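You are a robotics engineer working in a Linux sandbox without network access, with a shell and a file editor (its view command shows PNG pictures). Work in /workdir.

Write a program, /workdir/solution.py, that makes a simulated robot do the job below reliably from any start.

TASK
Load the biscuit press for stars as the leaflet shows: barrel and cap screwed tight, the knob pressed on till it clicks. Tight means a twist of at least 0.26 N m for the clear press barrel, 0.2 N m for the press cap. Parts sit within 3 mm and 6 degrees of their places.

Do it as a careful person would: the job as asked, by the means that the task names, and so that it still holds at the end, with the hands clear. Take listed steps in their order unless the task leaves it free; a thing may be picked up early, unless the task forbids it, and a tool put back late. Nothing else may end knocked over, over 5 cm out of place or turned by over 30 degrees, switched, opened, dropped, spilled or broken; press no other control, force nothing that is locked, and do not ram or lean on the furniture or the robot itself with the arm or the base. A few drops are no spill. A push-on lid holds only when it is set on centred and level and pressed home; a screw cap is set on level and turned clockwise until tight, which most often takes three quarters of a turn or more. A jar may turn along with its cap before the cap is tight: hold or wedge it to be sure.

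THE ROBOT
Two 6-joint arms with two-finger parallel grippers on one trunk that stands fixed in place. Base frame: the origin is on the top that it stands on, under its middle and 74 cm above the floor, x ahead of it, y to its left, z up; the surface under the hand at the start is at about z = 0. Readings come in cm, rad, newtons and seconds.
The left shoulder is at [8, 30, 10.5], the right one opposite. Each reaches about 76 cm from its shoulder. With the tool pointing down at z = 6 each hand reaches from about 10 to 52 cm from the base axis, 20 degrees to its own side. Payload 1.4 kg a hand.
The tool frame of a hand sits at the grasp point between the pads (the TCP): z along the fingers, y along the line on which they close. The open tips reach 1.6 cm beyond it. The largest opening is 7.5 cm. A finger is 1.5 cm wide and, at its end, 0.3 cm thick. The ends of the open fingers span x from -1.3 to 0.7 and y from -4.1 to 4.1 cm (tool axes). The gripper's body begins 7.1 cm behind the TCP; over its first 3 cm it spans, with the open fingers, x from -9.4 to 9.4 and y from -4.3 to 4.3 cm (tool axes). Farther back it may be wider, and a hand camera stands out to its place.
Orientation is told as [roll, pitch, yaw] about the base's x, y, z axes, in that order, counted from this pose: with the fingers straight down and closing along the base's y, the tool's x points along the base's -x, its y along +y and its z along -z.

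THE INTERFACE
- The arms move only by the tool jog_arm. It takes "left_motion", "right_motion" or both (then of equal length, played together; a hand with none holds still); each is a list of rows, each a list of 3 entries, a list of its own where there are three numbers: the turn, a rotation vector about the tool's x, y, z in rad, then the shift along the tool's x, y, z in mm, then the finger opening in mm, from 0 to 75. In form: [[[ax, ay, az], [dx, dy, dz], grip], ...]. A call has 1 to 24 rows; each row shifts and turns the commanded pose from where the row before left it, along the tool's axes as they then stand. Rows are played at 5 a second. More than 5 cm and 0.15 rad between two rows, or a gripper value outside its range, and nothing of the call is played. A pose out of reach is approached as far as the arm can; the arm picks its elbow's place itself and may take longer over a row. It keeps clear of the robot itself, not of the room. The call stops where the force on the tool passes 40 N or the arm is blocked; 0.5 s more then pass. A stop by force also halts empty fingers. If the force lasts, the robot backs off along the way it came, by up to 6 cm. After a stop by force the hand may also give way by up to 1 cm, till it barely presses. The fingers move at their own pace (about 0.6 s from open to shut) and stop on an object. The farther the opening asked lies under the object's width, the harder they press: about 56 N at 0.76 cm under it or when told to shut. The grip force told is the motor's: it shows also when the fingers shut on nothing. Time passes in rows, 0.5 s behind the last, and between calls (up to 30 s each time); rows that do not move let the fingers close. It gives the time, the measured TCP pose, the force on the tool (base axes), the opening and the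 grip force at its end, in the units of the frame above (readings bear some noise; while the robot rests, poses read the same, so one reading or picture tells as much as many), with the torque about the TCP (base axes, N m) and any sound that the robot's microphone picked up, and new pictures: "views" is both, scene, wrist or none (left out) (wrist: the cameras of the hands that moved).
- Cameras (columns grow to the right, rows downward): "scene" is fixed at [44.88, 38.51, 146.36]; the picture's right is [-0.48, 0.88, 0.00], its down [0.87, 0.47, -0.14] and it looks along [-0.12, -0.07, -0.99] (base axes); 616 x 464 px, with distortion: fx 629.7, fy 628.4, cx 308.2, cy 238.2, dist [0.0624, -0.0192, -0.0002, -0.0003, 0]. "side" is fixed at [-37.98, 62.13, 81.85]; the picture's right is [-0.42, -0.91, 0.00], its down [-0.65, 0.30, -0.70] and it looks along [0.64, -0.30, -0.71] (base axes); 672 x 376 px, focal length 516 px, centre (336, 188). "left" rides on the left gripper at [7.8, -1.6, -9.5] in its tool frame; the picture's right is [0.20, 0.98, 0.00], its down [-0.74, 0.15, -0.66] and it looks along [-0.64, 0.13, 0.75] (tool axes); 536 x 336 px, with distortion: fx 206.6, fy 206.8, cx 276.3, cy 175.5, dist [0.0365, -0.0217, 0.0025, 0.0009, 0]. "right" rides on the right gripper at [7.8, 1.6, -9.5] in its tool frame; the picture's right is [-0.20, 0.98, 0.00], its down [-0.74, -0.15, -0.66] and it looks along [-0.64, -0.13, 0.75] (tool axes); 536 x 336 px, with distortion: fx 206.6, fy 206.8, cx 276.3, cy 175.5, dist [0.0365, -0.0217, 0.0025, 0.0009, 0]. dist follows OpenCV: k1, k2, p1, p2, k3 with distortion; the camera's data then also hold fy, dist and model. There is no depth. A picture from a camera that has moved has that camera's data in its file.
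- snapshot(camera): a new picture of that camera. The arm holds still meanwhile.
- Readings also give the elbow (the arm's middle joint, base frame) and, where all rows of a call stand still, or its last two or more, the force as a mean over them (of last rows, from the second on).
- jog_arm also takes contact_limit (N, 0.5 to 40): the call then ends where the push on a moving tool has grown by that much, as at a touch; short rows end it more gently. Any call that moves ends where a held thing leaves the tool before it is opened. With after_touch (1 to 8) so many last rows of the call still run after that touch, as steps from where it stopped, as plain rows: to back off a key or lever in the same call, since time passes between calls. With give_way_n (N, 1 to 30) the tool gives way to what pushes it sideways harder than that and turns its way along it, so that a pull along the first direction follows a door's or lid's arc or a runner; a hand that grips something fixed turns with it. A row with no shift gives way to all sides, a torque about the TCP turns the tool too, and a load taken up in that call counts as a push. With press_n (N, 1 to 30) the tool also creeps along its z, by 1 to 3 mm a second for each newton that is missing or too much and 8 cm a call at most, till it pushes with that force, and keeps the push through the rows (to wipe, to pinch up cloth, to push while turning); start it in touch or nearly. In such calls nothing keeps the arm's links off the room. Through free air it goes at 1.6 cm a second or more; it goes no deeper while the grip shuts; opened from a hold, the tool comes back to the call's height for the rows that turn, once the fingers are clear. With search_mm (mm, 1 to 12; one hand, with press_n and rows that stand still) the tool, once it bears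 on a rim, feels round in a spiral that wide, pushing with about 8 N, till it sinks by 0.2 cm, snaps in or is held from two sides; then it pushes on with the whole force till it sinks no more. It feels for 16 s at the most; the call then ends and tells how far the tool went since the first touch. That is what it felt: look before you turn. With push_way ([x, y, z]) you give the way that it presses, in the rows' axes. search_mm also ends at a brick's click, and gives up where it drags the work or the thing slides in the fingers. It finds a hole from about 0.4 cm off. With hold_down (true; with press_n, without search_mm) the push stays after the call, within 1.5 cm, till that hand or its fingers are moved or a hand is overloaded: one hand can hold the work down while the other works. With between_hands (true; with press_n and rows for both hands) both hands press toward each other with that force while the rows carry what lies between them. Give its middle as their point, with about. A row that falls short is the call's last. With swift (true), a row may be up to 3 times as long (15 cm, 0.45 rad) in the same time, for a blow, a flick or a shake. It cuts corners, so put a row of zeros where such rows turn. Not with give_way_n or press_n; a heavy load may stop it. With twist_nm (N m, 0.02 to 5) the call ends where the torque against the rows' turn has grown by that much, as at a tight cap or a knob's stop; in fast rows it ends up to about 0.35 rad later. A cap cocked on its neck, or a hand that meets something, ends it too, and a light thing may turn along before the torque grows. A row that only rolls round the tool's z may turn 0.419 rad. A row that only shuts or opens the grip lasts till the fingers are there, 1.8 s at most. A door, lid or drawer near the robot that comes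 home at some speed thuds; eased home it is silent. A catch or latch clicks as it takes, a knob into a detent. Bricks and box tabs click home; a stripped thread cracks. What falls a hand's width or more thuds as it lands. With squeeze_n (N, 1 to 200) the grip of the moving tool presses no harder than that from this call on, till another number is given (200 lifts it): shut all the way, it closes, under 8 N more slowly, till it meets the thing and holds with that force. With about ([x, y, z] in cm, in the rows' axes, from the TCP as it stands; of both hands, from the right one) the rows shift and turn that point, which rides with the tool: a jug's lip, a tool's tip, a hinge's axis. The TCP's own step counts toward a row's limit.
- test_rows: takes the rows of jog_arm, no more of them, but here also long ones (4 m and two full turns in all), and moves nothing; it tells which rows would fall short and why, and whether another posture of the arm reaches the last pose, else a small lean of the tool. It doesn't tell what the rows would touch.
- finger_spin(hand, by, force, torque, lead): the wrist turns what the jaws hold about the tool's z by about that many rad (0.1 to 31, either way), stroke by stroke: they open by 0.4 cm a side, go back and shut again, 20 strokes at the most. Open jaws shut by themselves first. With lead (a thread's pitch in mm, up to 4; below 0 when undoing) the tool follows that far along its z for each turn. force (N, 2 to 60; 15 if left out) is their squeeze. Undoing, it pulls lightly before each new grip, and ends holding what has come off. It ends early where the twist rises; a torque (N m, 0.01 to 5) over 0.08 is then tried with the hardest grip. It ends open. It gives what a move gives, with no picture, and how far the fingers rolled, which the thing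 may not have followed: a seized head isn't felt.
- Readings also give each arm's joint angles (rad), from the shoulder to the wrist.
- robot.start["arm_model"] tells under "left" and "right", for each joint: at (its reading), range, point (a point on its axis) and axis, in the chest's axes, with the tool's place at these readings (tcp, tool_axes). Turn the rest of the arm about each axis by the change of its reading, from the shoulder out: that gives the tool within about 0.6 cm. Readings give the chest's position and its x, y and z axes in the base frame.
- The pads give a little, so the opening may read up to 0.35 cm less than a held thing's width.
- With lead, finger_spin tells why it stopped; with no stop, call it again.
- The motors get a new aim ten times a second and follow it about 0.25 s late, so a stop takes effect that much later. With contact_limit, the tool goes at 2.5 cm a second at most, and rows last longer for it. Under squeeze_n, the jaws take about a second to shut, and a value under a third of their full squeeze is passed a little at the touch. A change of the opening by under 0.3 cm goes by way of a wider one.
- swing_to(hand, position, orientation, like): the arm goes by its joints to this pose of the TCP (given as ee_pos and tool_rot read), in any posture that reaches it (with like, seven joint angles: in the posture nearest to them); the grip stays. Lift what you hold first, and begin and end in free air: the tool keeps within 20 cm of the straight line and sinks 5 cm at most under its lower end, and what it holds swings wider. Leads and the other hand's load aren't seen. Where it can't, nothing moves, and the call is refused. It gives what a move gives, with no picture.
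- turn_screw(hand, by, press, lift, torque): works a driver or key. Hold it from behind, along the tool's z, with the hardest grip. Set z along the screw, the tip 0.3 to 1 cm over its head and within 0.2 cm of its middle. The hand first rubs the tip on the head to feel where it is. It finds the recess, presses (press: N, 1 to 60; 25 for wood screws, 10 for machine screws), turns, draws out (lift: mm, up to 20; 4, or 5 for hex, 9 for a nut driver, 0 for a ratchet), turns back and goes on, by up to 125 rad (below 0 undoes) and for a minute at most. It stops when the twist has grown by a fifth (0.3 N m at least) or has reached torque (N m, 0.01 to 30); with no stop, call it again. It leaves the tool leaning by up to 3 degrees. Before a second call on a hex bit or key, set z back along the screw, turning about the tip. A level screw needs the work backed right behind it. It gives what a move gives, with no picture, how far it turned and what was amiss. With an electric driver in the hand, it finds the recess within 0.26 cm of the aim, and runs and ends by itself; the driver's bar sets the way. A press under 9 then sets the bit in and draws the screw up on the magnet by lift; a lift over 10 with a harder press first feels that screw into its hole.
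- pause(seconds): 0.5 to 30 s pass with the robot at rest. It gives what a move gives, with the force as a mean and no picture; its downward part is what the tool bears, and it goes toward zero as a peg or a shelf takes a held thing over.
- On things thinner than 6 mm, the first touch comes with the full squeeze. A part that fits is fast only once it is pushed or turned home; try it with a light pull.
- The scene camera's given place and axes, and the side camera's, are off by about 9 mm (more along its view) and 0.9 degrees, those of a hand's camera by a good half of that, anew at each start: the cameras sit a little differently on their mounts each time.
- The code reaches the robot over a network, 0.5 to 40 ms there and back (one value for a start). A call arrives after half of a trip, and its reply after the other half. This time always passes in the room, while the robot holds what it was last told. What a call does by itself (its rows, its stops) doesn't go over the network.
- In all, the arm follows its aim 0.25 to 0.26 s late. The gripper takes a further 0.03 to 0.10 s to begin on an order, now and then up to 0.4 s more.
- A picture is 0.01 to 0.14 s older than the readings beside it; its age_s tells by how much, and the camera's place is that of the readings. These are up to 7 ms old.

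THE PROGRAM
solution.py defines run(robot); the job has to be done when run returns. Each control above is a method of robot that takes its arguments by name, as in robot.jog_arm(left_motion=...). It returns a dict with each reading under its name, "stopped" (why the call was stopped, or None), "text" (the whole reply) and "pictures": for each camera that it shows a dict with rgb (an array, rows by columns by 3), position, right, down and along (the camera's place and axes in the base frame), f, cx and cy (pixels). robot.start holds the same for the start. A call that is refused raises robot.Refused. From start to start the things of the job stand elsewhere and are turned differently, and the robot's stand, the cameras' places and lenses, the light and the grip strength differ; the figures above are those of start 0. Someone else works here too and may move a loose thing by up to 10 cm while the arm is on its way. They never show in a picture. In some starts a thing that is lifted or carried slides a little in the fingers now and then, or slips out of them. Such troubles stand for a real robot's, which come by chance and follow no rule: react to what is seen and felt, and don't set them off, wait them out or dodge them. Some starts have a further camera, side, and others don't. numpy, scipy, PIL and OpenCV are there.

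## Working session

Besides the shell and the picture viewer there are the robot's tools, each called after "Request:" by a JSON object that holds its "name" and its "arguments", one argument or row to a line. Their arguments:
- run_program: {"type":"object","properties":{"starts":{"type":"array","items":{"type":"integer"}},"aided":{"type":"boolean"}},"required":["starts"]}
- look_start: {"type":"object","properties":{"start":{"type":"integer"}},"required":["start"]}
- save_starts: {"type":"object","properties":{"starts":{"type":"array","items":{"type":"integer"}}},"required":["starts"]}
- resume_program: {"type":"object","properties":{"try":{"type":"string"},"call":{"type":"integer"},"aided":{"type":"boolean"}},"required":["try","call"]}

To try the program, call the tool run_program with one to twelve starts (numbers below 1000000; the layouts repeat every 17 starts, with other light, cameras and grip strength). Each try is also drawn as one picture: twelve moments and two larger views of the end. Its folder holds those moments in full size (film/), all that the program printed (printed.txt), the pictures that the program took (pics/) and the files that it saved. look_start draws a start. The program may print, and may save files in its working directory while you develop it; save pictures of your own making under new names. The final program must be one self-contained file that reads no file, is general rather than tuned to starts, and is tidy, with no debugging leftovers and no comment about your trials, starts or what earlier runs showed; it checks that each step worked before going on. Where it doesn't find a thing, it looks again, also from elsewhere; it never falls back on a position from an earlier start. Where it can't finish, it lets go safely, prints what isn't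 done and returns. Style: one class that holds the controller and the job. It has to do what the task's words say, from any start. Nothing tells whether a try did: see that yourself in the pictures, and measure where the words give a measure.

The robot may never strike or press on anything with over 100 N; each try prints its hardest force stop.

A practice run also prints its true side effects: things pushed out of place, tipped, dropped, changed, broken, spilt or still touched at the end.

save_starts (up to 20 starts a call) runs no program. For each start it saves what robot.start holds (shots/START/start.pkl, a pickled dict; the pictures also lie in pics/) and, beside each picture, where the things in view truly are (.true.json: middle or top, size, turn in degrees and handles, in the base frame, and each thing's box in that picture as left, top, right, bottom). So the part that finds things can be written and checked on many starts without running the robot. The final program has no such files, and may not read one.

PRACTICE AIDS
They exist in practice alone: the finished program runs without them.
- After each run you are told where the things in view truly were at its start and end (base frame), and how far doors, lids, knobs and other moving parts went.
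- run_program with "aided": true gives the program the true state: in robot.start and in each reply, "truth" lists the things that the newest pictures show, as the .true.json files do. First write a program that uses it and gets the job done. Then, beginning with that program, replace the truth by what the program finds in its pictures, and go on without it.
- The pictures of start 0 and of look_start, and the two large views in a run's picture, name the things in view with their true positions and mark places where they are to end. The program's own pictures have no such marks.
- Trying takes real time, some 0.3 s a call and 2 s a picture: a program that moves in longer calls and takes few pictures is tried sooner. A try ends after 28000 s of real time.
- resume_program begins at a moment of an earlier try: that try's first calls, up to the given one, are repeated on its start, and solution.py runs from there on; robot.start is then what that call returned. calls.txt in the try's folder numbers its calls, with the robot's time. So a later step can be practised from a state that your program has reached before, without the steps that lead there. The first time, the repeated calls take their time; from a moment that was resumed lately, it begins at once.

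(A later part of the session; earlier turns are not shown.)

```bash
cd /workdir; sed -n 225,242p src/a_head.py; sed -n 1,185p src/b_vision.py
```

```text
        if guess is None:
            wrist = apply(goal, np.array([[-4.4, 0, -16.0]]))[..., 0, :] - self.base
            guess = np.zeros(goal.shape[:-2] + (6,)) + [0, 0.1, 1.5, 1.2, np.pi / 2, 0]
            guess[..., 0] = -np.arctan2(wrist[..., 1], wrist[..., 0])
            guess[..., 5] = (change(self.reading(guess), goal)[..., 3:] * self.axes[5]).sum(-1)
        joints, scale = np.zeros(goal.shape[:-2] + (6,)) + guess, np.array([0.05, 0.05, 0.05, 1, 1, 1])
        for _ in range(20):
            tool, (points, axes) = self.tool(joints), self.skeleton(joints)
            miss = change(tool, goal) * scale
            if np.abs(miss).max() < 1e-4:
                break
            rates = np.concatenate([np.cross(axes, tool[..., None, :3, 3] - points), axes], -1) * scale
            step = np.linalg.solve(rates @ np.swapaxes(rates, -1, -2) + 1e-4 * np.eye(6), rates @ miss[..., None])[..., 0]
            joints = joints + step / np.maximum(1, np.abs(step).max(-1, keepdims=True) / 0.5)
        joints = (joints + np.pi) % (2 * np.pi) - np.pi
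        room = np.minimum(joints - self.limits[:, 0], self.limits[:, 1] - joints).min(-1)
        return joints, np.where(np.abs(miss).max(-1) < 2e-3, room, -1.0)

    # ------------------------------------------------------------------ the parts

    @staticmethod
    def make_part(name, slot):
        """Sample a part's section: its rims, its sides, its skin and a map of where it is solid."""
        colour, sections = PARTS[name]
        radius, height = (max(corner[k] for section in sections for corner in section) for k in (0, 1))
        solid = np.zeros((int(height * 50) + 10, int(radius * 50) + 10), np.uint8)
        rims, sides, skin, drums = [], [], [], []
        for section in sections:
            corners = np.array([corner[:2] for corner in section], float)
            along = np.roll(corners, -1, 0) - corners
            normals = unit(along)[:, ::-1] * [1, -1]
            filled = np.where(corners[:, :1] == 0, corners - [0.1, 0], corners)
            cv2.fillPoly(solid, [np.int32(np.round((filled * 50 + 4) * 16))], 1, shift=4)
            for i, corner in enumerate(corners):
                count = max(20, int(corner[0] * 28)) if corner[0] else 0
                rims += [(*corner, (k + 0.5) * 2 * np.pi / count, *normals[i - 1], *normals[i], len(section[i]) == 2)
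                         for k in range(count)]
                if along[i, 1] > 0 and corner[0] > 0:
                    drums.append((max(corner[0], corner[0] + along[i, 0]), corner[1], corner[1] + along[i, 1]))
                count = int(norm(along[i]) / 0.22)
                for k in range(count):
                    r, z = corner + along[i] * (k + 0.5) / count
                    if r and len(section) + i > 2:
                        sides.append((r, z, *normals[i]))
                        skin += [(r, z, (len(skin) + j) * 2.4, *normals[i]) for j in range(int(r * 6))]
        skin = np.array(skin)[np.linspace(0, len(skin) - 1, 120).astype(int)]
        first = len(ARM_SPREAD) + 6 * slot
        return Record(name=name, colour=colour, radius=radius, height=height, rims=np.array(rims).T,
                      sides=np.array(sides).T, skin=skin.T, solid=cv2.erode(solid, np.ones((3, 3))) > 0,
                      drums=drums, slot=slice(first, first + 6), rest=None, parent=None, turns=0)

    def known(self):
        return [part for part in self.parts.values() if part.rest is not None]

    def where(self, part, joints=None, state=None):
        """A part's pose: z along its axis, the origin in the middle of its lower end."""
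        state = self.state if state is None else state
        return self.frame_of(part.parent, joints, state) @ nudge(state[..., part.slot]) @ part.rest

    def middle(self, part):
        return apply(self.where(part), Z[None] * part.height / 2)[0]

    def top(self, part):
        return apply(self.where(part), Z[None] * part.height)[0]

    def frame_of(self, parent, joints=None, state=None):
        if parent == 'hand':
            return self.tool(joints, state)
        return self.where(self.parts[parent], joints, state) if parent else np.eye(4)

    def assume(self, part, local, spread, parent=None, pivot=None):
        """Take a part to be at a pose in its parent's frame, give or take a shift and a turn about the pivot."""
        pivot = local[:3, 3] if pivot is None else np.array(pivot, float)
        part.parent, part.rest = parent, pose(-pivot) @ local
        self.state[part.slot] = [*pivot, 0, 0, 0]
        self.covariance[part.slot] = self.covariance[:, part.slot] = 0
        self.doubt(part, spread)

    def doubt(self, part, spread):
        self.covariance[part.slot, part.slot] += np.diag(np.square(spread))

    @staticmethod
    def blocks(part, points, eye):
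        """Whether the part lies on the way from each point to the eye, all in the part's frame."""
        ways, middle, size = unit(eye - points), Z * part.height / 2, np.hypot(part.radius, part.height / 2)
        nearest = ((middle - points) * ways).sum(1)
        close = (norm(points + nearest[:, None] * ways - middle) < size) & (nearest > -size)
        steps = np.maximum(nearest[close, None] - size, 0.07) + np.arange(0, 2 * size, 0.1)
        trail = points[close, None] + steps[..., None] * ways[close, None]
        cells = np.int32(np.stack([trail[..., 2], np.hypot(trail[..., 0], trail[..., 1])], -1) * 50 + 4.5)
        cells = np.clip(cells, 0, np.array(part.solid.shape) - 1)
        close[close] = part.solid[cells[..., 0], cells[..., 1]].any(1)
        return close

    def outline(self, part, eye):
        """Points on the part's edges, their directions, and points on its skin, as seen from the eye."""
        out, bearing = np.hypot(eye[0], eye[1]), np.arctan2(eye[1], eye[0])

        def faces(r, z, angle, nr, nz):
            return nr * (out * np.cos(angle) - r) + nz * (eye[2] - z) > 0

        r, z, angle = part.rims[:3]
        before, after = faces(r, z, angle, *part.rims[3:5]), faces(r, z, angle, *part.rims[5:7])
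        shown = (before != after) | (before & (part.rims[7] > 0))
        points = [revolve(r, z, bearing + angle)[shown]]
        along = [revolve(1, 0, bearing + angle + np.pi / 2)[shown]]
        r, z, nr, nz = part.sides
        cosine = (nr * r + nz * (z - eye[2])) / (nr * out + 1e-9)
        shown = np.abs(cosine) < 1
        for side in (1, -1):
            angle = bearing + side * np.arccos(cosine[shown])
            points.append(revolve(r[shown], z[shown], angle))
            along.append(revolve(-nz[shown], nr[shown], angle))
        r, z, angle = part.skin[:3]
        skin = revolve(r, z, bearing + angle)[faces(*part.skin)]
        points, along = np.vstack(points), np.vstack(along)
        shown = ~self.blocks(part, points, eye)
        return points[shown], along[shown], skin[~self.blocks(part, skin, eye)]

    # ------------------------------------------------------------------ pictures

    def project(self, points):
        """Pixels of points in the camera's frame."""
        flat = points[..., :2] / np.maximum(points[..., 2:], 0.1)
        r2 = np.minimum(flat[..., :1] ** 2 + flat[..., 1:] ** 2, 3)
        k1, k2, p1, p2, k3 = self.distortion
        gain = 1 + r2 * (k1 + r2 * (k2 + r2 * k3)) + 2 * np.clip(flat @ [p2, p1], -1, 1)[..., None]
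        return (flat * gain + r2 * [p2, p1]) * self.focal + self.centre

    def develop(self, picture):
        """Prepare a picture of the hand camera: its colours, and the direction of its edges, sharp and blurred."""
        image = cv2.GaussianBlur(picture['rgb'].astype(np.float32), (0, 0), 0.7)
        dx, dy = (cv2.Sobel(image, -1, k, 1 - k, scale=0.125) for k in (1, 0))
        xx, xy, yy = (dx * dx).sum(2), (dx * dy).sum(2), (dy * dy).sum(2)
        grain = np.dstack([xx - yy, 2 * xy]) / (xx + yy + 40)[..., None]
        crest = (xx + yy) / (cv2.dilate(xx + yy, np.ones((3, 3))) + 1e-3)
        view = Record(joints=self.joints, width=self.width, image=image, grain=grain * np.minimum(1.25 * crest, 1)[..., None],
                      soft=cv2.GaussianBlur(grain, (0, 0), 2) * 1.5, shown={})
        self.mask_hand(view)
        return view

    def mask_hand(self, view):
        """Mark the pixels that the hand leaves free."""
        free = np.zeros(view.image.shape[:2], np.uint8)
        free[2:, 2:-2] = 1
        seen = inverse(self.mount @ nudge(self.state[MOUNT]))
        for side in (1, -1):
            corners = self.project(apply(seen, (np.array(FINGER_BULK) + Y * view.width / 2) * [1, side, 1]))
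            cv2.fillConvexPoly(free, cv2.convexHull(np.int32(np.round(corners))), 0)
        free[int(self.project(apply(seen, np.array([[0.7, 0, -5.6]])))[0, 1]):] = 0
        view.free = cv2.erode(free, np.ones((5, 5))) > 0

    @staticmethod
    def unmasked(view, pixels):
        cells = np.int32(np.clip(pixels + 0.5, 0, np.array(view.free.shape[::-1]) - 1))
        return view.free[cells[..., 1], cells[..., 0]]

    def sight(self, part, seen, view, others=()):
        """What a view should show of a part whose pose in the camera's frame is `seen`, in that frame."""
        points, along, skin = self.outline(part, inverse(seen)[:3, 3])
        stride = max(1, int(norm(seen[:3, 3]) / 18), len(points) // 200)
        points, along, skin = apply(seen, points[::stride]), along[::stride] @ seen[:3, :3].T, apply(seen, skin)
        both = np.vstack([points, skin])
        shown = self.unmasked(view, self.project(both))
        for other, placed in others:
            if other is not part and shown.any():
                back = inverse(placed)
                shown[shown] = ~self.blocks(other, apply(back, both[shown]), back[:3, 3])
        shown, skin = shown[:len(points)], skin[shown[len(points):]]
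        return Record(points=points[shown], normals=self.normals(points[shown], along[shown]), skin=skin,
                      share=shown.mean() if len(shown) else 0, middle=apply(seen, Z[None] * part.height / 2)[0])

    def normals(self, points, along):
        return unit(self.project(points + 0.01 * along) - self.project(points))[:, ::-1] * [1, -1]

    def finger_sight(self, view, seen):
        """The same for the fingers, given the tool's pose in the camera's frame."""
        points = np.vstack([np.linspace(a, b, count) for a, b, count in FINGER_EDGES]) + Y * view.width / 2
        along = np.vstack([[np.subtract(b, a)] * count for a, b, count in FINGER_EDGES])
        points = apply(seen, np.vstack([points, points * [1, -1, 1]]))
        along = np.vstack([along, along * [1, -1, 1]]) @ seen[:3, :3].T
        return Record(points=points, normals=self.normals(points, along), skin=points[:0], share=1, middle=seen[:3, 3])

    @staticmethod
    def coloured(values, colour):
        """How well pixel values fit a colour, from 0 to 1."""
        r, g, b = np.moveaxis(values + 8, -1, 0)
        margin = {'red': lambda: (r - np.maximum(g, b)) / r - 0.15,
                  'yellow': lambda: np.minimum((g - b) / r - 0.06, np.minimum(g / r - 0.55, 1.08 - g / r)),
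                  'green': lambda: np.minimum((g - r) / g - 0.12, (g - b) / g - 0.03),
                  'blue': lambda: np.minimum((b - r) / b - 0.18, (b - g) / b - 0.05),
                  'black': lambda: (150 - values.max(-1)) / 400,
                  'white': lambda: np.minimum(np.minimum(r, b) / 255 - 0.35, 0.3 - np.abs(r - b) / r),
                  'clear': lambda: np.minimum(g / 255 - 0.15, 0.4 - np.abs(r - b) / r)}[colour]()
        return np.clip(margin / 0.08, 0, 1)

    def evidence(self, view, sight, colour, moves, soft=False):
        """How well a view bears out a sight, from 0 to 1, for each of some small moves about its middle."""
        def pixels(points, most):
            points = points[::1 + len(points) // most]
            return self.project(points + moves[:, None, :3] + np.cross(moves[:, None, 3:], points - sight.middle))

        nx, ny = sight.normals[::1 + len(sight.points) // 70].T
```

```bash
cd /workdir; cat src/c_motion.py; cat src/e_job.py
```

```text
    # ------------------------------------------------------------------ moving

    def read(self, reply):
        joints = np.array(reply[self.side + '_joint angles'])[JOINTS]
        self.drift(joints - self.joints)
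        self.joints, self.reply = joints, reply
        self.width = min(reply[self.side + '_grip_width'], 7.5)

    def strain(self, joints):
        """How far the joints' aim has to lie beyond them for the pads to push straight down."""
        pivots, axes = self.skeleton(joints)
        return np.cross(axes, apply(self.tool(joints), PAD[None]) - pivots) @ -Z * self.push / STIFFNESS

    def rows(self, path, pace):
        """The rows that lead through some joint angles with the joints' friction allowed for, and their last aim."""
        path = np.vstack([self.joints, np.reshape(path, (-1, 6))])
        lag, aims = np.clip(self.aim - self.bias - self.joints, -FRICTION, FRICTION), [self.aim]
        for before, joints in zip(path, path[1:]):
            lag = np.clip(lag + 8 * (joints - before), -FRICTION, FRICTION)
            aim = joints + lag + self.bias + self.strain(joints)
            aims.append(np.clip(aim, self.limits[:, 0] + 0.004, self.limits[:, 1] - 0.004))
        dense = np.linspace(aims[:-1], aims[1:], 20, endpoint=False, axis=1).reshape(-1, 6)
        dense = np.vstack([dense, aims[-1]])
        poses = self.reading(dense)
        steps = change(poses[:-1], poses[1:])
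        progress = np.r_[0, np.cumsum(np.maximum(norm(steps[:, :3]) / pace, norm(steps[:, 3:]) / 0.135) + 1e-9)]
        marks = np.linspace(0, progress[-1], int(progress[-1]) + 2)
        poses = self.reading(np.stack([np.interp(marks, progress, column) for column in dense.T], 1))
        steps = change(np.eye(4), inverse(poses[:-1]) @ poses[1:])
        return [[step[3:].tolist(), (step[:3] * 10).tolist(), 10 * self.opening] for step in steps], aims[-1]

    def play(self, path=(), pace=3.5, look=False, **options):
        """Move through some joint angles, or only the fingers. Returns why the arm did not get there, if it didn't."""
        still = [[[0, 0, 0], [0, 0, 0], 10 * self.opening]]
        rows, aim = self.rows(path, pace) if len(path) else (still, self.aim)
        rows += still * look
        for first in range(0, len(rows), 24):
            views = {'views': 'wrist'} if look and first + 24 >= len(rows) else {}
            self.read(self.robot.jog_arm(**{self.side + '_motion': rows[first:first + 24]}, **views, **options))
            heard = self.reply['text'].partition('heard:')[2]
            self.clicked |= self.busy is self.parts['knob'] and ('snap' in heard or 'click' in heard)
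            trouble = self.reply['stopped'] or ('out of reach' if 'out of reach' in self.reply['text'] else None)
            if trouble:
                break
        self.aim = aim
        if trouble:
            self.aim, self.bias = self.joints, np.zeros(6)
        if self.held and self.width < self.held.width - 0.5:
            part, self.held = self.held, None
            self.assume(part, pose(self.middle(part) * [1, 1, 0]), 0.1 * STANDING)
            raise Failed(f'the {part.name} slipped out of the fingers')
        if look:
            self.look(None if trouble else self.reply)
        return trouble

    def look(self, reply=None):
        """Take in a picture of the hand camera."""
        reply = reply or self.robot.snapshot(camera=self.side)
        view = self.develop(reply['pictures'][self.side])
        if self.held:
            self.doubt(self.held, [0.02, 0.005, 0.02, 0.1 * DEG, 0.3 * DEG, 0.1 * DEG])
        bearing = max(norm(np.array(self.reply[self.side + '_ft_force'])) - 4, 0)     # a push bends the arm
        self.covariance[PLAY, PLAY] += np.eye(6) * (0.1 * DEG * bearing) ** 2
        self.track(view, [part.name for part in self.known()] + ['fingers'] * self.surveying)
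        self.view = view

    def fingers(self, opening, **options):
        self.opening = float(np.clip(opening, 0, 7.5))
        return self.play(**options)

    def reach(self, goal, about=None):
        """Joint angles for poses of the tool, tilted outward about a point as far as the joints' ends demand."""
        about = goal[..., :3, 3] if about is None else about
        across = unit(np.cross(goal[..., :3, 3] - self.base, Z))
        tilts = np.r_[0:8:1, 8:20:2, 20:50:4].reshape(-1, *[1] * across.ndim) * DEG
        joints, room = self.solve(pose(about, turn(across * tilts)) @ pose(-about) @ goal)
        first = (room > 0.015).argmax(0)
        return np.take_along_axis(joints, first[None, ..., None], 0)[0], room.max(0) > 0.015

    def glide(self, goal, pace=1.0, **options):
        """Move the tool straight to a pose."""
        start = self.tool()
        way = change(start, goal)
        steps = way * np.linspace(0, 1, 2 + int(max(norm(way[:3]) / 0.8, norm(way[3:]) / 0.1)))[1:, None]
        path, possible = self.reach(pose(start[:3, 3] + steps[:, :3], turn(steps[:, 3:]) @ start[:3, :3]))
        if not possible.all():
            raise Failed('a place is out of reach')
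        return self.play(path, pace, **options)

    def trim(self, point, place):
        """The turns of the base, the shoulder and the wrist's pitch that take a point of the tool to a place."""
        at, (pivots, axes), turns = apply(self.tool(), point[None])[0], self.skeleton(self.joints), np.zeros(6)
        turns[[0, 1, 3]] = np.linalg.solve(np.cross(axes, at - pivots)[[0, 1, 3]].T, place - at)
        return turns

    def shift(self, turns, **options):
        """Turn the joints a little, making up for what a load keeps them short of their aim."""
        excess = self.aim - self.bias - self.joints
        self.bias = self.bias + excess - np.clip(excess, -FRICTION, FRICTION)
        return self.play([self.joints + turns], **options)

    def settle(self, point, place, fine=0.0017, height=True):
        """Creep till a point of the tool is at a place, or would get there by the shoulder alone.

        Every joint that moves adds its own stick and slip, so only those move that have to."""
        for count in range(7):
            turns = self.trim(point, place)
            turns *= np.abs(turns) > [fine, 3 * fine if height else np.inf, 0, fine, 0, 0]
            if not turns.any() or norm(apply(self.tool(), point[None])[0] - place) < 45 * fine:
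                break
            self.shift(0.85 * turns)
        return count == 0

    # ------------------------------------------------------------------ keeping clear

    def spheres(self, joints, opening, load=None):
        """Spheres that cover the fingers, the hand, a load (points in the tool's frame) and the arm."""
        finger = FINGER_SPHERES + [0, opening / 2, 0, 0]
        load = np.zeros((0, 3)) if load is None else load
        hand = np.vstack([finger, finger * [1, -1, 1, 1], np.c_[load, np.full(len(load), 0.05)], HAND_SPHERES])
        points, axes = self.skeleton(joints)
        arm = [points[..., j, :] + share * (points[..., j + 1, :] - points[..., j, :])
               for j, shares in ((1, (0.4, 0.6, 0.8)), (2, (0, 0.2, 0.4, 0.6, 0.8)), (3, (0, 1))) for share in shares]
        arm = np.stack(arm + [points[..., 4, :] + 3.5 * axes[..., 4, :]], -2)
        return np.concatenate([apply(self.tool(joints), hand[:, :3]), arm], -2), np.r_[hand[:, 3], [3.8] * arm.shape[-2]]

    @staticmethod
    def to_drum(points, radius, low, high):
        """Distance from points to an upright cylinder on the z axis."""
        out = np.maximum(np.hypot(points[..., 0], points[..., 1]) - radius, 0)
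        return np.hypot(out, np.maximum(np.maximum(low - points[..., 2], points[..., 2] - high), 0))

    def to_part(self, part, points, placed=None):
        points = apply(inverse(self.where(part) if placed is None else placed), points)
        return np.min([self.to_drum(points, *drum) for drum in part.drums], 0)

    def to_room(self, points):
        """Distance from points to the trunk, the space behind it, the leaflet and the disc rest."""
        def to_box(frame, low, high):
            local = apply(inverse(frame), points)
            return norm(np.maximum(np.maximum(low - local, local - high), 0))

        gaps = [self.to_drum(points, 6, 0, 9), self.to_drum(points, 3, 0, 150),
                to_box(np.eye(4), np.array([-99, -99, 0]), np.array([-14, 12, 15]))]
        if self.leaflet is not None:
            gaps.append(to_box(self.leaflet, np.array([-22, -30, -1]), np.array([22, 0.6, 33])))
        if self.rest is not None:
            gaps += [to_box(self.rest, np.array([-14.5, -3, 0]), np.array([14.5, 3, 0.7])),
                     to_box(self.rest, np.array([-14.5, -1.2, 0]), np.array([14.5, 1.2, REST]))]
        return np.min(gaps, 0)

    def clearance(self, joints, opening=None, load=None, skip=(), straddled=None):
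        """The least gap between the arm with its load and everything else, at each set of joint angles."""
        centres, radii = self.spheres(joints, self.opening if opening is None else opening, load)
        fingers, loaded = 2 * len(FINGER_SPHERES), 2 * len(FINGER_SPHERES) + (0 if load is None else len(load))
        hand = slice(0, loaded + len(HAND_SPHERES))
        floor = np.where(np.arange(len(radii)) < loaded, -3 if straddled else 0, 0.8)
        gaps = np.minimum(self.to_room(centres), centres[..., 2] - floor)
        shoulder, elbow = np.moveaxis(self.skeleton(joints)[0][..., None, 1:3, :], -2, 0)
        upper, own = unit(elbow - shoulder), centres[..., hand, :] - shoulder
        along = np.clip((own * upper).sum(-1), 0, 26)[..., None]
        gaps[..., hand] = np.min([gaps[..., hand], norm(own - along * upper) - 4,
                                  self.to_drum(centres[..., hand, :] - self.base, 5, 0, 14)], 0)
        for part in self.known():
            if self.root(part) is not self.held and part.name not in skip:
                first = fingers if straddled and self.root(part) is self.root(straddled) else 0
                gaps[..., first:] = np.minimum(gaps[..., first:], self.to_part(part, centres[..., first:, :]))
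        return np.minimum((gaps - radii).min(-1), 4)

    def members(self, part):
        return [other for other in self.known() if self.root(other) is part or other is part]

    def hull(self, part):
        """Points that cover a part and all that is mounted on it."""
        return np.vstack([apply(self.where(member), revolve(radius, z, np.arange(8) * np.pi / 4))
                          for member in self.members(part) for radius, low, high in member.drums
                          for z in np.linspace(low, high, 1 + int((high - low + 1.5) / 2))])

    def load(self):
        return apply(inverse(self.tool()), self.hull(self.held)) if self.held else None

    def grasped(self):
        """The held part's pose in the tool's frame."""
        return inverse(self.tool()) @ self.where(self.held)

    def column(self, joints):
        """Joint angles that raise the tool straight from a pose, and the heights that they reach."""
        start = self.tool(joints)
        rises = np.arange(0, max(2, 33 - start[2, 3]), 1.5)
        path, possible = self.reach(pose(rises[:, None] * Z) @ start)
        path[0], possible[0] = joints, True
        count = np.cumprod(possible).sum()
        return path[:count], start[2, 3] + rises[:count]

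    def route(self, goal, straddled=None):
        """A clear path to some joint angles: up, across and down, no higher than need be."""
        load = self.load()
        (up, up_heights), (down, down_heights) = self.column(self.joints), self.column(goal)
        gaps = [self.clearance(path, load=load, straddled=straddled) for path in (up, down)]
        gaps = [np.minimum.accumulate(np.where(gap > min(gap[0] - 0.15, 1.2), 4, gap)) for gap in gaps]
        best, widest = None, 0.3
        for height in np.arange(3, 34, 3):
            i, j = (max(np.searchsorted(heights, height) - 1, 0) for heights in (up_heights, down_heights))
            bends = [[]] + [[np.r_[share * up[i, 0] + (1 - share) * down[j, 0], 0.2, 1.2, 0.8, np.pi / 2,
                                   (up[i, 5] + down[j, 5]) / 2]] for share in (0.5, 0.9, 0.1) if height > 30]
            for bend in bends:
                ends = np.array([up[i], *bend, down[j]])
                across = np.linspace(ends[:-1], ends[1:], 4 + int(np.abs(np.diff(ends, axis=0)).max() / 0.05), axis=1).reshape(-1, 6)
                gap = min(self.clearance(across, load=load).min(), gaps[0][i], gaps[1][j])
                if gap > widest:
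                    best, widest = np.vstack([up[1:i + 1], across[1:], down[:j][::-1]]), gap
                if gap > 1.8:
                    return best
        if best is None:
            raise Failed('no clear way for the arm')
        return best

    def travel(self, goal, look=True, straddled=None):
        """Go to some joint angles by a clear path."""
        self.bias = np.clip(self.bias, -0.01, 0.01)
        trouble = self.play(self.route(goal, straddled), 3 if self.held else 4.5, look)
        if trouble and np.abs(self.joints - goal).max() > 0.08:
            raise Failed(f'the arm was held up ({trouble})')


    # ------------------------------------------------------------------ the steps of the leaflet

    def stand_foot(self, foot, slack=0.3):
        """See that the foot stands upright where there is room to work on it."""
        place = self.free_place(foot, slack)
        if self.held is foot or norm(place - self.where(foot)[:3, 3]) > 0.5:
            self.take(foot, place)
            self.put(place)

    def lay_in(self, part):
        """Drop a flat part into the foot, from as low as the fingertips allow."""
        foot = self.parts['foot']
        if part.parent == 'foot':
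            self.flatten(part)
        else:
            heading = self.approach(part, foot)
            self.hover(foot, heading, self.above_tips() + 0.22)
            level = self.above_tips() + 0.22
            self.creep_over(lambda: self.top(foot) + level * Z, 0)
            self.lower(self.top(foot) + level * Z, 0)
            self.leave()
        if not self.seated(part):
            raise Failed(f'the {part.name} does not lie flat in the foot')

    def flatten(self, part):
        """Push a flat part that has caught on the foot's rim inward, with the fingertips just above the rim."""
        foot = self.parts['foot']
        lean, grips = self.where(part)[:3, 2], self.grips(foot.height + 1.1, (0, 8, 16))
        across = np.arctan2(lean[1], lean[0]) + np.array([[-1], [1]]) * np.pi / 2
        spins = pose(axes=self.where(foot)[:3, :3].T @ turn(across * Z))
        index = self.best(*self.rate(self.where(foot) @ spins[:, None] @ grips, 1.5, opening=7.5, straddled=foot))
        if not index:
            raise Failed(f'no room to push the {part.name} in')
        self.reach_for(foot, spins[index[0]], grips[index[1]])
        self.fingers(5.05)
        self.fingers(6.5)
        self.assume(part, pose(Z * SEATS[part.name]), [0.1, 0.1, 0.15, 2 * DEG, 2 * DEG, 0], 'foot')
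        self.rise(3)

    def screw_on(self, part):
        """Set a part on its thread, screw it down on the table and tighten it between the hands."""
        foot, rod = self.parts['foot'], self.parts['plunger']
        if part.parent == 'foot':
            self.grip_in_place(part)
            self.shut(part)
        else:
            heading = self.approach(part, rod if part.name == 'cap' else foot)
            if part.name == 'cap':
                self.insert(rod, heading, 1.4, 0.6)
            self.insert(self.parts['barrel'] if part.name == 'cap' else foot, heading, 0, 0.2 + 0.2 * (part.name == 'cap'))
            self.held, part.turns = None, 0
            self.assume(part, pose(Z * (SEATS[part.name] + TURNS * PITCH)), [0.05, 0.05, 0.1, 0, 0, 0], 'foot')
        self.checkpoint(part.name + '_on')
        self.screw(part, max(TURNS + 0.15 - part.turns, 0.5))
        self.checkpoint(part.name + '_screwed')
        self.lift_press(part)
        tight = self.tighten()
        self.put(self.free_place(foot))
        if not tight:
            raise Failed(f'the {part.name} is not tight')

    def slide_in(self, part):
        """Lower a part into the barrel, or over the rod, as far as the fingers can follow it."""
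        if part.parent == 'foot':
            return
        target = self.parts['plunger' if part.name == 'sleeve' else 'barrel']
        heading = self.approach(part, target)
        self.insert(target, heading, 0, 0.6)
        level = SEATS[part.name] + 0.1
        if part.name == 'dough':
            level = max(level, self.top(target)[2] + 0.4 + self.above_tips())
        self.glide(self.bring(self.top(target) * [1, 1, 0] + level * Z, heading), pace=0.6, look=True)
        self.note('in')
        if self.where(part)[2, 3] > level + 0.8:
            raise Failed(f'the {part.name} is stuck')
        self.leave()

    def press_on(self, knob):
        """Set the knob on the rod and push, harder and harder, till it clicks."""
        rod = self.parts['plunger']
        if knob.parent == 'foot':
            self.shut_on(knob, *self.grip_in_place(knob))
        else:
            self.insert(rod, self.approach(knob, rod), 0, 0.6)
        for push in (8, 14, 20, 26, 32):
            if not self.clicked:
                self.bear(push)
        self.note(f'pushed {self.push} {self.clicked}')
        self.bear(0)
        self.leave()
        if not self.clicked:
            raise Failed('the knob has not clicked')

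    # ------------------------------------------------------------------ the job

    def recover(self, part):
        """After a mishap: get the hands free of the press, and see anew where it and the part in work are."""
        foot = self.parts['foot']
        self.other.withdraw()
        if self.push:
            self.bear(0)
        if not self.held:
            self.fingers(max(self.opening, self.width + 1.6))
        lowest = apply(self.tool(), self.load() if self.held else TIPS)[:, 2].min()
        close = norm((self.tool()[:3, 3] - self.middle(foot))[:2]) < 8 and self.held is not foot
        self.rise(max(max(12, close * self.hull(foot)[:, 2].max()) + 1.5 - lowest, 0.5))
        if self.held is foot:
            return
        views = self.locate(foot)
        if self.root(part) not in (foot, self.held) or part.parent == 'foot' and part.height < 1:
            self.locate(part, views)

    def attempt(self, step, part):
        """Carry out a step, trying again after mishaps."""
        self.busy = part
        for tries in range(6):
            try:
                if tries:
                    self.recover(part)
                    self.stand_foot(self.parts['foot'], slack=1.2)
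                return step(part)
            except (Failed, self.robot.Refused) as trouble:
                self.note(f'FAILED {trouble}')
                if tries == 5 or isinstance(trouble, Missing):
                    raise Failed(str(trouble)) from trouble

    def stand_back(self):
        """Set down whatever is still held, and take the hands away."""
        self.push = 0
        self.other.withdraw()
        if self.held:
            self.put(self.free_place(self.held))
        self.fingers(7.5)
        self.rise(3)

    def steps(self):
        return [('foot', self.stand_foot), ('star disc', self.lay_in), ('ring', self.lay_in), ('barrel', self.screw_on),
                ('dough', self.slide_in), ('plunger', self.slide_in), ('cap', self.screw_on), ('sleeve', self.slide_in),
                ('knob', self.press_on)]

    def work(self):
        steps = self.steps()
        try:
            self.survey()
            self.other.get_ready()
            while steps:
                name, step = steps[0]
                self.checkpoint(name)
                self.attempt(step, self.parts[name])
                steps.pop(0)
            print('The press is loaded for stars.')
        except (Failed, self.robot.Refused) as trouble:
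            print(f'Stopped because {trouble}. Not done: ' + ', '.join(name for name, _ in steps) + '.')
        try:
            self.stand_back()
        except (Failed, self.robot.Refused) as trouble:
            print(f'Could not stand back because {trouble}.')


def run(robot):
    BiscuitPress(robot).work()
```

```bash
cd /workdir; sed -n 1,260p src/d_skills.py
```

```text
    # ------------------------------------------------------------------ looking for things

    def survey(self):
        """Look at the whole table from above everything on it, and find the parts, the leaflet and the rest."""
        self.look(self.robot.start)
        views = [self.view]
        self.glide(pose(Z * 3.5) @ self.tool(), pace=2)
        for radius, bearing, tilt, roll in SURVEY:
            goal = pose(self.base + revolve(radius, 16.3, bearing * DEG),
                        turn(Z * bearing * DEG) @ turn(-Y * tilt * DEG) @ DOWN @ turn(Z * roll * DEG))
            self.play(np.linspace(self.joints, self.reach(goal)[0], 3)[1:], 4.5, look=True)
            views.append(self.view)
        self.surveying = False
        # The plainest parts come first, as each find makes the arm's pose surer for the next.
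        for name in ('clover disc', 'ribbon disc', 'ring', 'star disc', 'foot', 'cap', 'dough', 'knob', 'barrel',
                     'sleeve', 'plunger'):
            self.believe(self.parts[name], self.search(self.parts[name], views), SURE)
            if name == 'foot':
                self.find_leaflet(views)
        for name in GRIPS:
            if self.parts[name].rest is None:
                self.locate(self.parts[name], views)
        self.find_rest()

    def believe(self, part, find, least):
        self.note(f'find {part.name} {find.score:.2f} {getattr(find, "place", "")}')
        if find.score > least:
            self.state, self.covariance, part.rest, part.parent = find.belief
        return find.score > least

    def inspect(self, spot, floor):
        """Two views of a spot from different sides, with the hand and its load above a height."""
        tilts, load = np.arange(7, 40, 8)[:, None] * DEG, self.load()
        axes = pose(axes=turn(HEADINGS[:, None, None] * Z) @ turn(-Y * tilts) @ DOWN)
        heights = floor - apply(axes, TIPS if load is None else np.vstack([TIPS, load]))[..., 2].min(-1)
        eye, ray = (axes @ self.mount)[..., :3, 3], (axes @ self.mount)[..., :3, :3] @ [0, -0.35, 1]
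        ways = ray * ((heights + eye[..., 2] - 2) / -ray[..., 2])[..., None]
        joints, merit = self.rate(pose(spot * [1, 1, 0] + 2 * Z - ways - eye) @ axes, 0.5, load=load)
        merit, views = merit - 0.15 * norm(ways), []
        for _ in range(2):
            index = self.best(joints, merit)
            if index:
                self.travel(joints[index])
                views.append(self.view)
                merit = merit - 3 * np.exp(-(norm(unit(ways) - unit(ways[index])) / 0.4) ** 2)
        return views

    def locate(self, part, views=()):
        """Find a part in some views, or else in new ones from place after place, near its last one first."""
        last = self.base + 30 * X if part.rest is None else self.middle(part)
        floor = 2 + max([12] + [SEATS.get(member.name, 0) + member.height for member in self.members(part) if member is not part])
        spots = self.base + revolve(np.array([[20], [36], [54]]), 0, np.arange(-130, 30, 30) * DEG).reshape(-1, 3)
        spots = [spot for spot in spots[np.argsort(norm(spots - last))] if spot[1] > -2]
        for spot in [None] * bool(views) + [last] + spots:
            views = views if spot is None else self.inspect(spot, floor)
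            find = self.search(part, views, *(() if spot is None else (spot, 25)))
            if self.believe(part, find, SURE):
                return views
            if find.score > SEEN:
                views = self.inspect(find.place, floor)
                if self.believe(part, self.search(part, views, find.place, 5), (SEEN + SURE) / 2):
                    return views
        raise Missing(f'the {part.name} is nowhere to be seen')

    def expect(self, part, in_view=False):
        """Make sure that the last picture shows a part, or one that it moves with, where it is thought to be."""
        part = self.root(part)
        for second in (False, True):
            scores = [self.view.shown[member.name] for member in self.members(part) if member.name in self.view.shown]
            if max(scores, default=0 if in_view else 1) > SEEN:
                return
            self.note(f'NOT SEEN {part.name} {self.view.shown}')
            if not second:
                self.doubt(part, 2 * self.jump(part))
                self.look()
        raise Failed(f'the {part.name} is not where it was')

    # ------------------------------------------------------------------ picking and putting down

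    def handle(self, part):
        """Height, width, squeeze and tilts for gripping a part. The press is gripped by what is screwed on last."""
        for other in self.members(part)[::-1]:
            if other is not part and other.turns > 1:
                height, width, squeeze, tilts = GRIPS[other.name]
                return SEATS[other.name] + height, width, squeeze, tilts + (30, 36)
        return GRIPS[part.name]

    def mounted(self):
        return [part.name for part in self.members(self.parts['foot'])]

    @staticmethod
    def grips(height, tilts):
        """Poses of the tool in a part's frame, heading along its x."""
        return pose(Z * height, turn(-Y * np.reshape(tilts, (-1, 1)) * DEG) @ DOWN) @ pose(-PAD)

    def rate(self, goals, rise, **clearance):
        """Joint angles for poses of the tool, and their merit, given that the tool comes down by `rise`."""
        joints, room = self.solve(goals)
        merit, usable = np.full(room.shape, -np.inf), room > 0.03
        if usable.any():
            low = joints[usable]
            high, high_room = self.solve(pose(Z * rise) @ goals[usable], low)
            gap = self.clearance(np.stack([low, (low + high) / 2, high]), **clearance).min(0)
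            posture = 0.5 * np.abs(low[:, 5]) + 1.5 * np.abs(low[:, 4] - np.pi / 2)
            spare = np.minimum(np.minimum(room[usable], high_room), 0.1)
            merit[usable] = np.where((gap > 0.2) & (spare > 0), 2 * np.sqrt(np.clip(gap, 0, 3)) - posture + 8 * spare, -np.inf)
        return joints, merit

    def best(self, joints, merit):
        """The index of the best joint angles that the robot itself also finds possible."""
        for flat in np.argsort(-merit, axis=None)[:25]:
            index = np.unravel_index(flat, merit.shape)
            if np.isfinite(merit[index]) and self.allowed(joints[index]):
                return index
        return None

    def allowed(self, joints):
        up, down = self.column(self.joints)[0][-1], self.column(joints)[0][-1]
        poses = self.reading(np.vstack([self.aim, np.linspace(up, down, 5), (down + joints) / 2, joints]))
        steps = change(np.eye(4), inverse(poses[:-1]) @ poses[1:])
        text = self.robot.test_rows(left_motion=[[step[3:].tolist(), (step[:3] * 10).tolist(), 10 * self.opening]
                                                 for step in steps])['text']
        self.tested(text)
        return f'row {len(steps)}' not in text

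    def wide(self, part):
        return min(self.handle(part)[1] + 2.8, 7.5)

    def plan_pick(self, part, tilts, place=None):
        """The best way to take a part, and to bring it upright to a place: the turn about its axis, and the grip."""
        placed = self.where(part)
        lean = np.arctan2(placed[2, 1], placed[2, 0])
        spins, grips = pose(axes=turn((lean + HEADINGS)[:, None] * Z)), self.grips(self.handle(part)[0], tilts)
        goals = placed @ spins[:, None] @ grips
        joints, merit = self.rate(goals, 1.5, opening=self.wide(part), straddled=part)
        merit = np.where(np.abs(goals[..., 2, 1]) < 0.1, merit - 0.03 * np.abs(np.subtract(tilts, tilts[0])), -np.inf)
        if place is not None:
            there = pose(place, turn(HEADINGS[:, None, None] * Z)) @ grips
            skip = [part.name] + self.mounted() * int(place[2] > 1 or part.name == 'foot')
            merit = merit + self.rate(there, 2.5, opening=self.wide(part), skip=skip, straddled=part)[1].max(0)
        index = self.best(joints, merit)
        return index and (spins[index[0]], grips[index[1]])

    def reach_for(self, part, spin, grip):
        """Bring the open fingers round a part, watching it on the way."""
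        def goal(rise=0.0):
            tool = self.where(part) @ spin @ grip
            return pose(Z * (rise + max(0, 0.05 - apply(tool, TIPS)[:, 2].min()))) @ tool

        over, planned = self.hull(self.root(part))[:, 2].max() - apply(goal(), TIPS)[:, 2].min(), self.middle(part)
        self.opening = self.wide(part)
        self.doubt(self.root(part), 0.6 * self.jump(self.root(part)))
        self.travel(self.reach(goal(over + 2))[0])
        self.expect(part)
        if norm(self.middle(part) - planned) > 2:
            raise Failed(f'the {part.name} has been moved')
        self.glide(goal(over + 0.4), look=True)
        self.expect(part)
        self.settle(PAD, apply(goal(over + 0.4), PAD[None])[0], fine=0.005)
        self.glide(goal(), look=True)
        self.expect(part, in_view=True)
        self.settle(PAD, apply(goal(), PAD[None])[0], fine=0.0025 if part.height > 1 else 0.0012)

    def shut(self, part):
        _, width, squeeze, _ = self.handle(part)
        self.fingers(0, squeeze_n=squeeze)
        if abs(self.width - width) > 0.35:
            raise Failed(f'the fingers did not get hold of the {part.name}')

    def shut_on(self, part, spin, grip):
        """Close the fingers. The pads centre the part between them, and leave it where it is otherwise."""
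        before = inverse(self.tool()) @ self.where(part) @ spin
        self.shut(part)
        local = inverse(grip)
        shift = (apply(before, grip[None, :3, 3]) - apply(local, grip[None, :3, 3]))[0] * [1, 0, 1]
        self.assume(part, pose(shift) @ local, [0.12, 0.04, 0.1, 1 * DEG, 3 * DEG, 0.5 * DEG], 'hand', PAD)
        self.held, part.width = part, self.width

    def rise(self, height):
        self.glide(pose(Z * height) @ self.tool(), pace=1.5, look=True)

    def pick(self, part, spin, grip):
        self.reach_for(part, spin, grip)
        self.shut_on(part, spin, grip)
        self.rise(2.5)
        self.expect(part)
        self.note('picked')

    def take(self, part, place):
        """Get hold of a part so that it can be brought upright to a place, setting it down on the way if need be."""
        if self.held and (self.held is not part or self.station(place, skip=self.mounted(), straddled=part) is None):
            self.put(self.free_place(self.held))
        for _ in range(3):
            if self.held:
                return
            spot = self.free_place(part, slack=-1)
            if plan := self.plan_pick(part, self.handle(part)[3], place):
                self.pick(part, *plan)
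            elif place[2] > 1 and (plan := self.plan_pick(part, range(0, 80, 5), spot)):
                self.pick(part, *plan)
                self.put(spot)
            elif plan := self.plan_pick(part, range(0, 80, 5), place):
                self.pick(part, *plan)
            elif plan := self.plan_pick(part, (-90, -80, -100)):
                # It lies with its top towards the arm's base: lay it across first.
                self.pick(part, *plan)
                outward = np.arctan2(spot[1] - self.base[1], spot[0] - self.base[0])
                self.put(spot, self.lying(part), outward + np.array([-90, -75, 75, 90]) * DEG)
            else:
                break
        if not self.held:
            raise Failed(f'no room to take the {part.name}')

    def bring(self, place, heading, attitude=np.eye(4)):
        """The tool's pose that sets the held part at a place, upright unless an attitude is given."""
        return pose(place, turn(np.multiply.outer(heading, Z))) @ attitude @ inverse(self.grasped())

    def station(self, place, attitude=np.eye(4), headings=HEADINGS, **clearance):
        """The best heading for setting the held part at a place."""
        goals = self.bring(place, headings, attitude)
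        index = self.best(*self.rate(goals, 1.5, opening=min(self.width + 1.6, 7.5), **clearance))
        return index and headings[index[0]]

    def release(self, local, spread, parent=None):
        part, self.held = self.held, None
        self.assume(part, local, spread, parent, apply(local, Z[None] * part.height / 2)[0])
        self.fingers(self.width + 1.6)

    def put(self, place, attitude=np.eye(4), headings=HEADINGS):
        """Set the held part on the table."""
        part, heading = self.held, self.station(place, attitude, headings, straddled=self.held)
        if heading is None:
            raise Failed(f'no room to set the {part.name} down')
        self.travel(self.reach(self.bring(place + 2 * Z, heading, attitude))[0])
        self.glide(self.bring(place + 0.6 * Z, heading, attitude), look=True)
        self.glide(self.bring(place - 0.25 * Z, heading, attitude), pace=0.4)
        self.note('put')
        self.release(pose(self.middle(part) * [1, 1, 0], turn(heading * Z)) @ attitude, 0.4 * STANDING)
        self.rise(self.hull(part)[:, 2].max() + 2 - self.tool()[2, 3])
        self.expect(part)

    def free_place(self, part, slack=0.3):
        """A place on the table within easy reach and far from everything else: the part's own if that is nearly as good."""
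        places = self.base + revolve(np.arange(21, 33)[:, None], 0, np.arange(-50, 16, 2) * DEG).reshape(-1, 3)
        places = np.vstack([self.middle(part) * [1, 1, 0], places])
        gaps = [self.to_room(places + Z * 0.5) + 1] + [self.to_part(other, places + Z * 0.5) for other in self.known()
                                                      if other.parent is None and other is not part]
        merit = (-np.exp(-(np.array(gaps) - 6) / 3).sum(0) - 0.01 * (norm(places - self.base) - 27) ** 2
                 - 0.5 * np.maximum(places[:, 1] - 32, 0))
        merit[0] += slack
        return places[merit.argmax()]

    # ------------------------------------------------------------------ fitting one part to another

    def creep_over(self, place, point):
        """Creep till the shoulder alone would lower a point of the held part's axis to a place."""
        for count in range(4):
            if self.settle(apply(self.grasped(), Z[None] * point)[0], place(), height=False) and count:
                break
```

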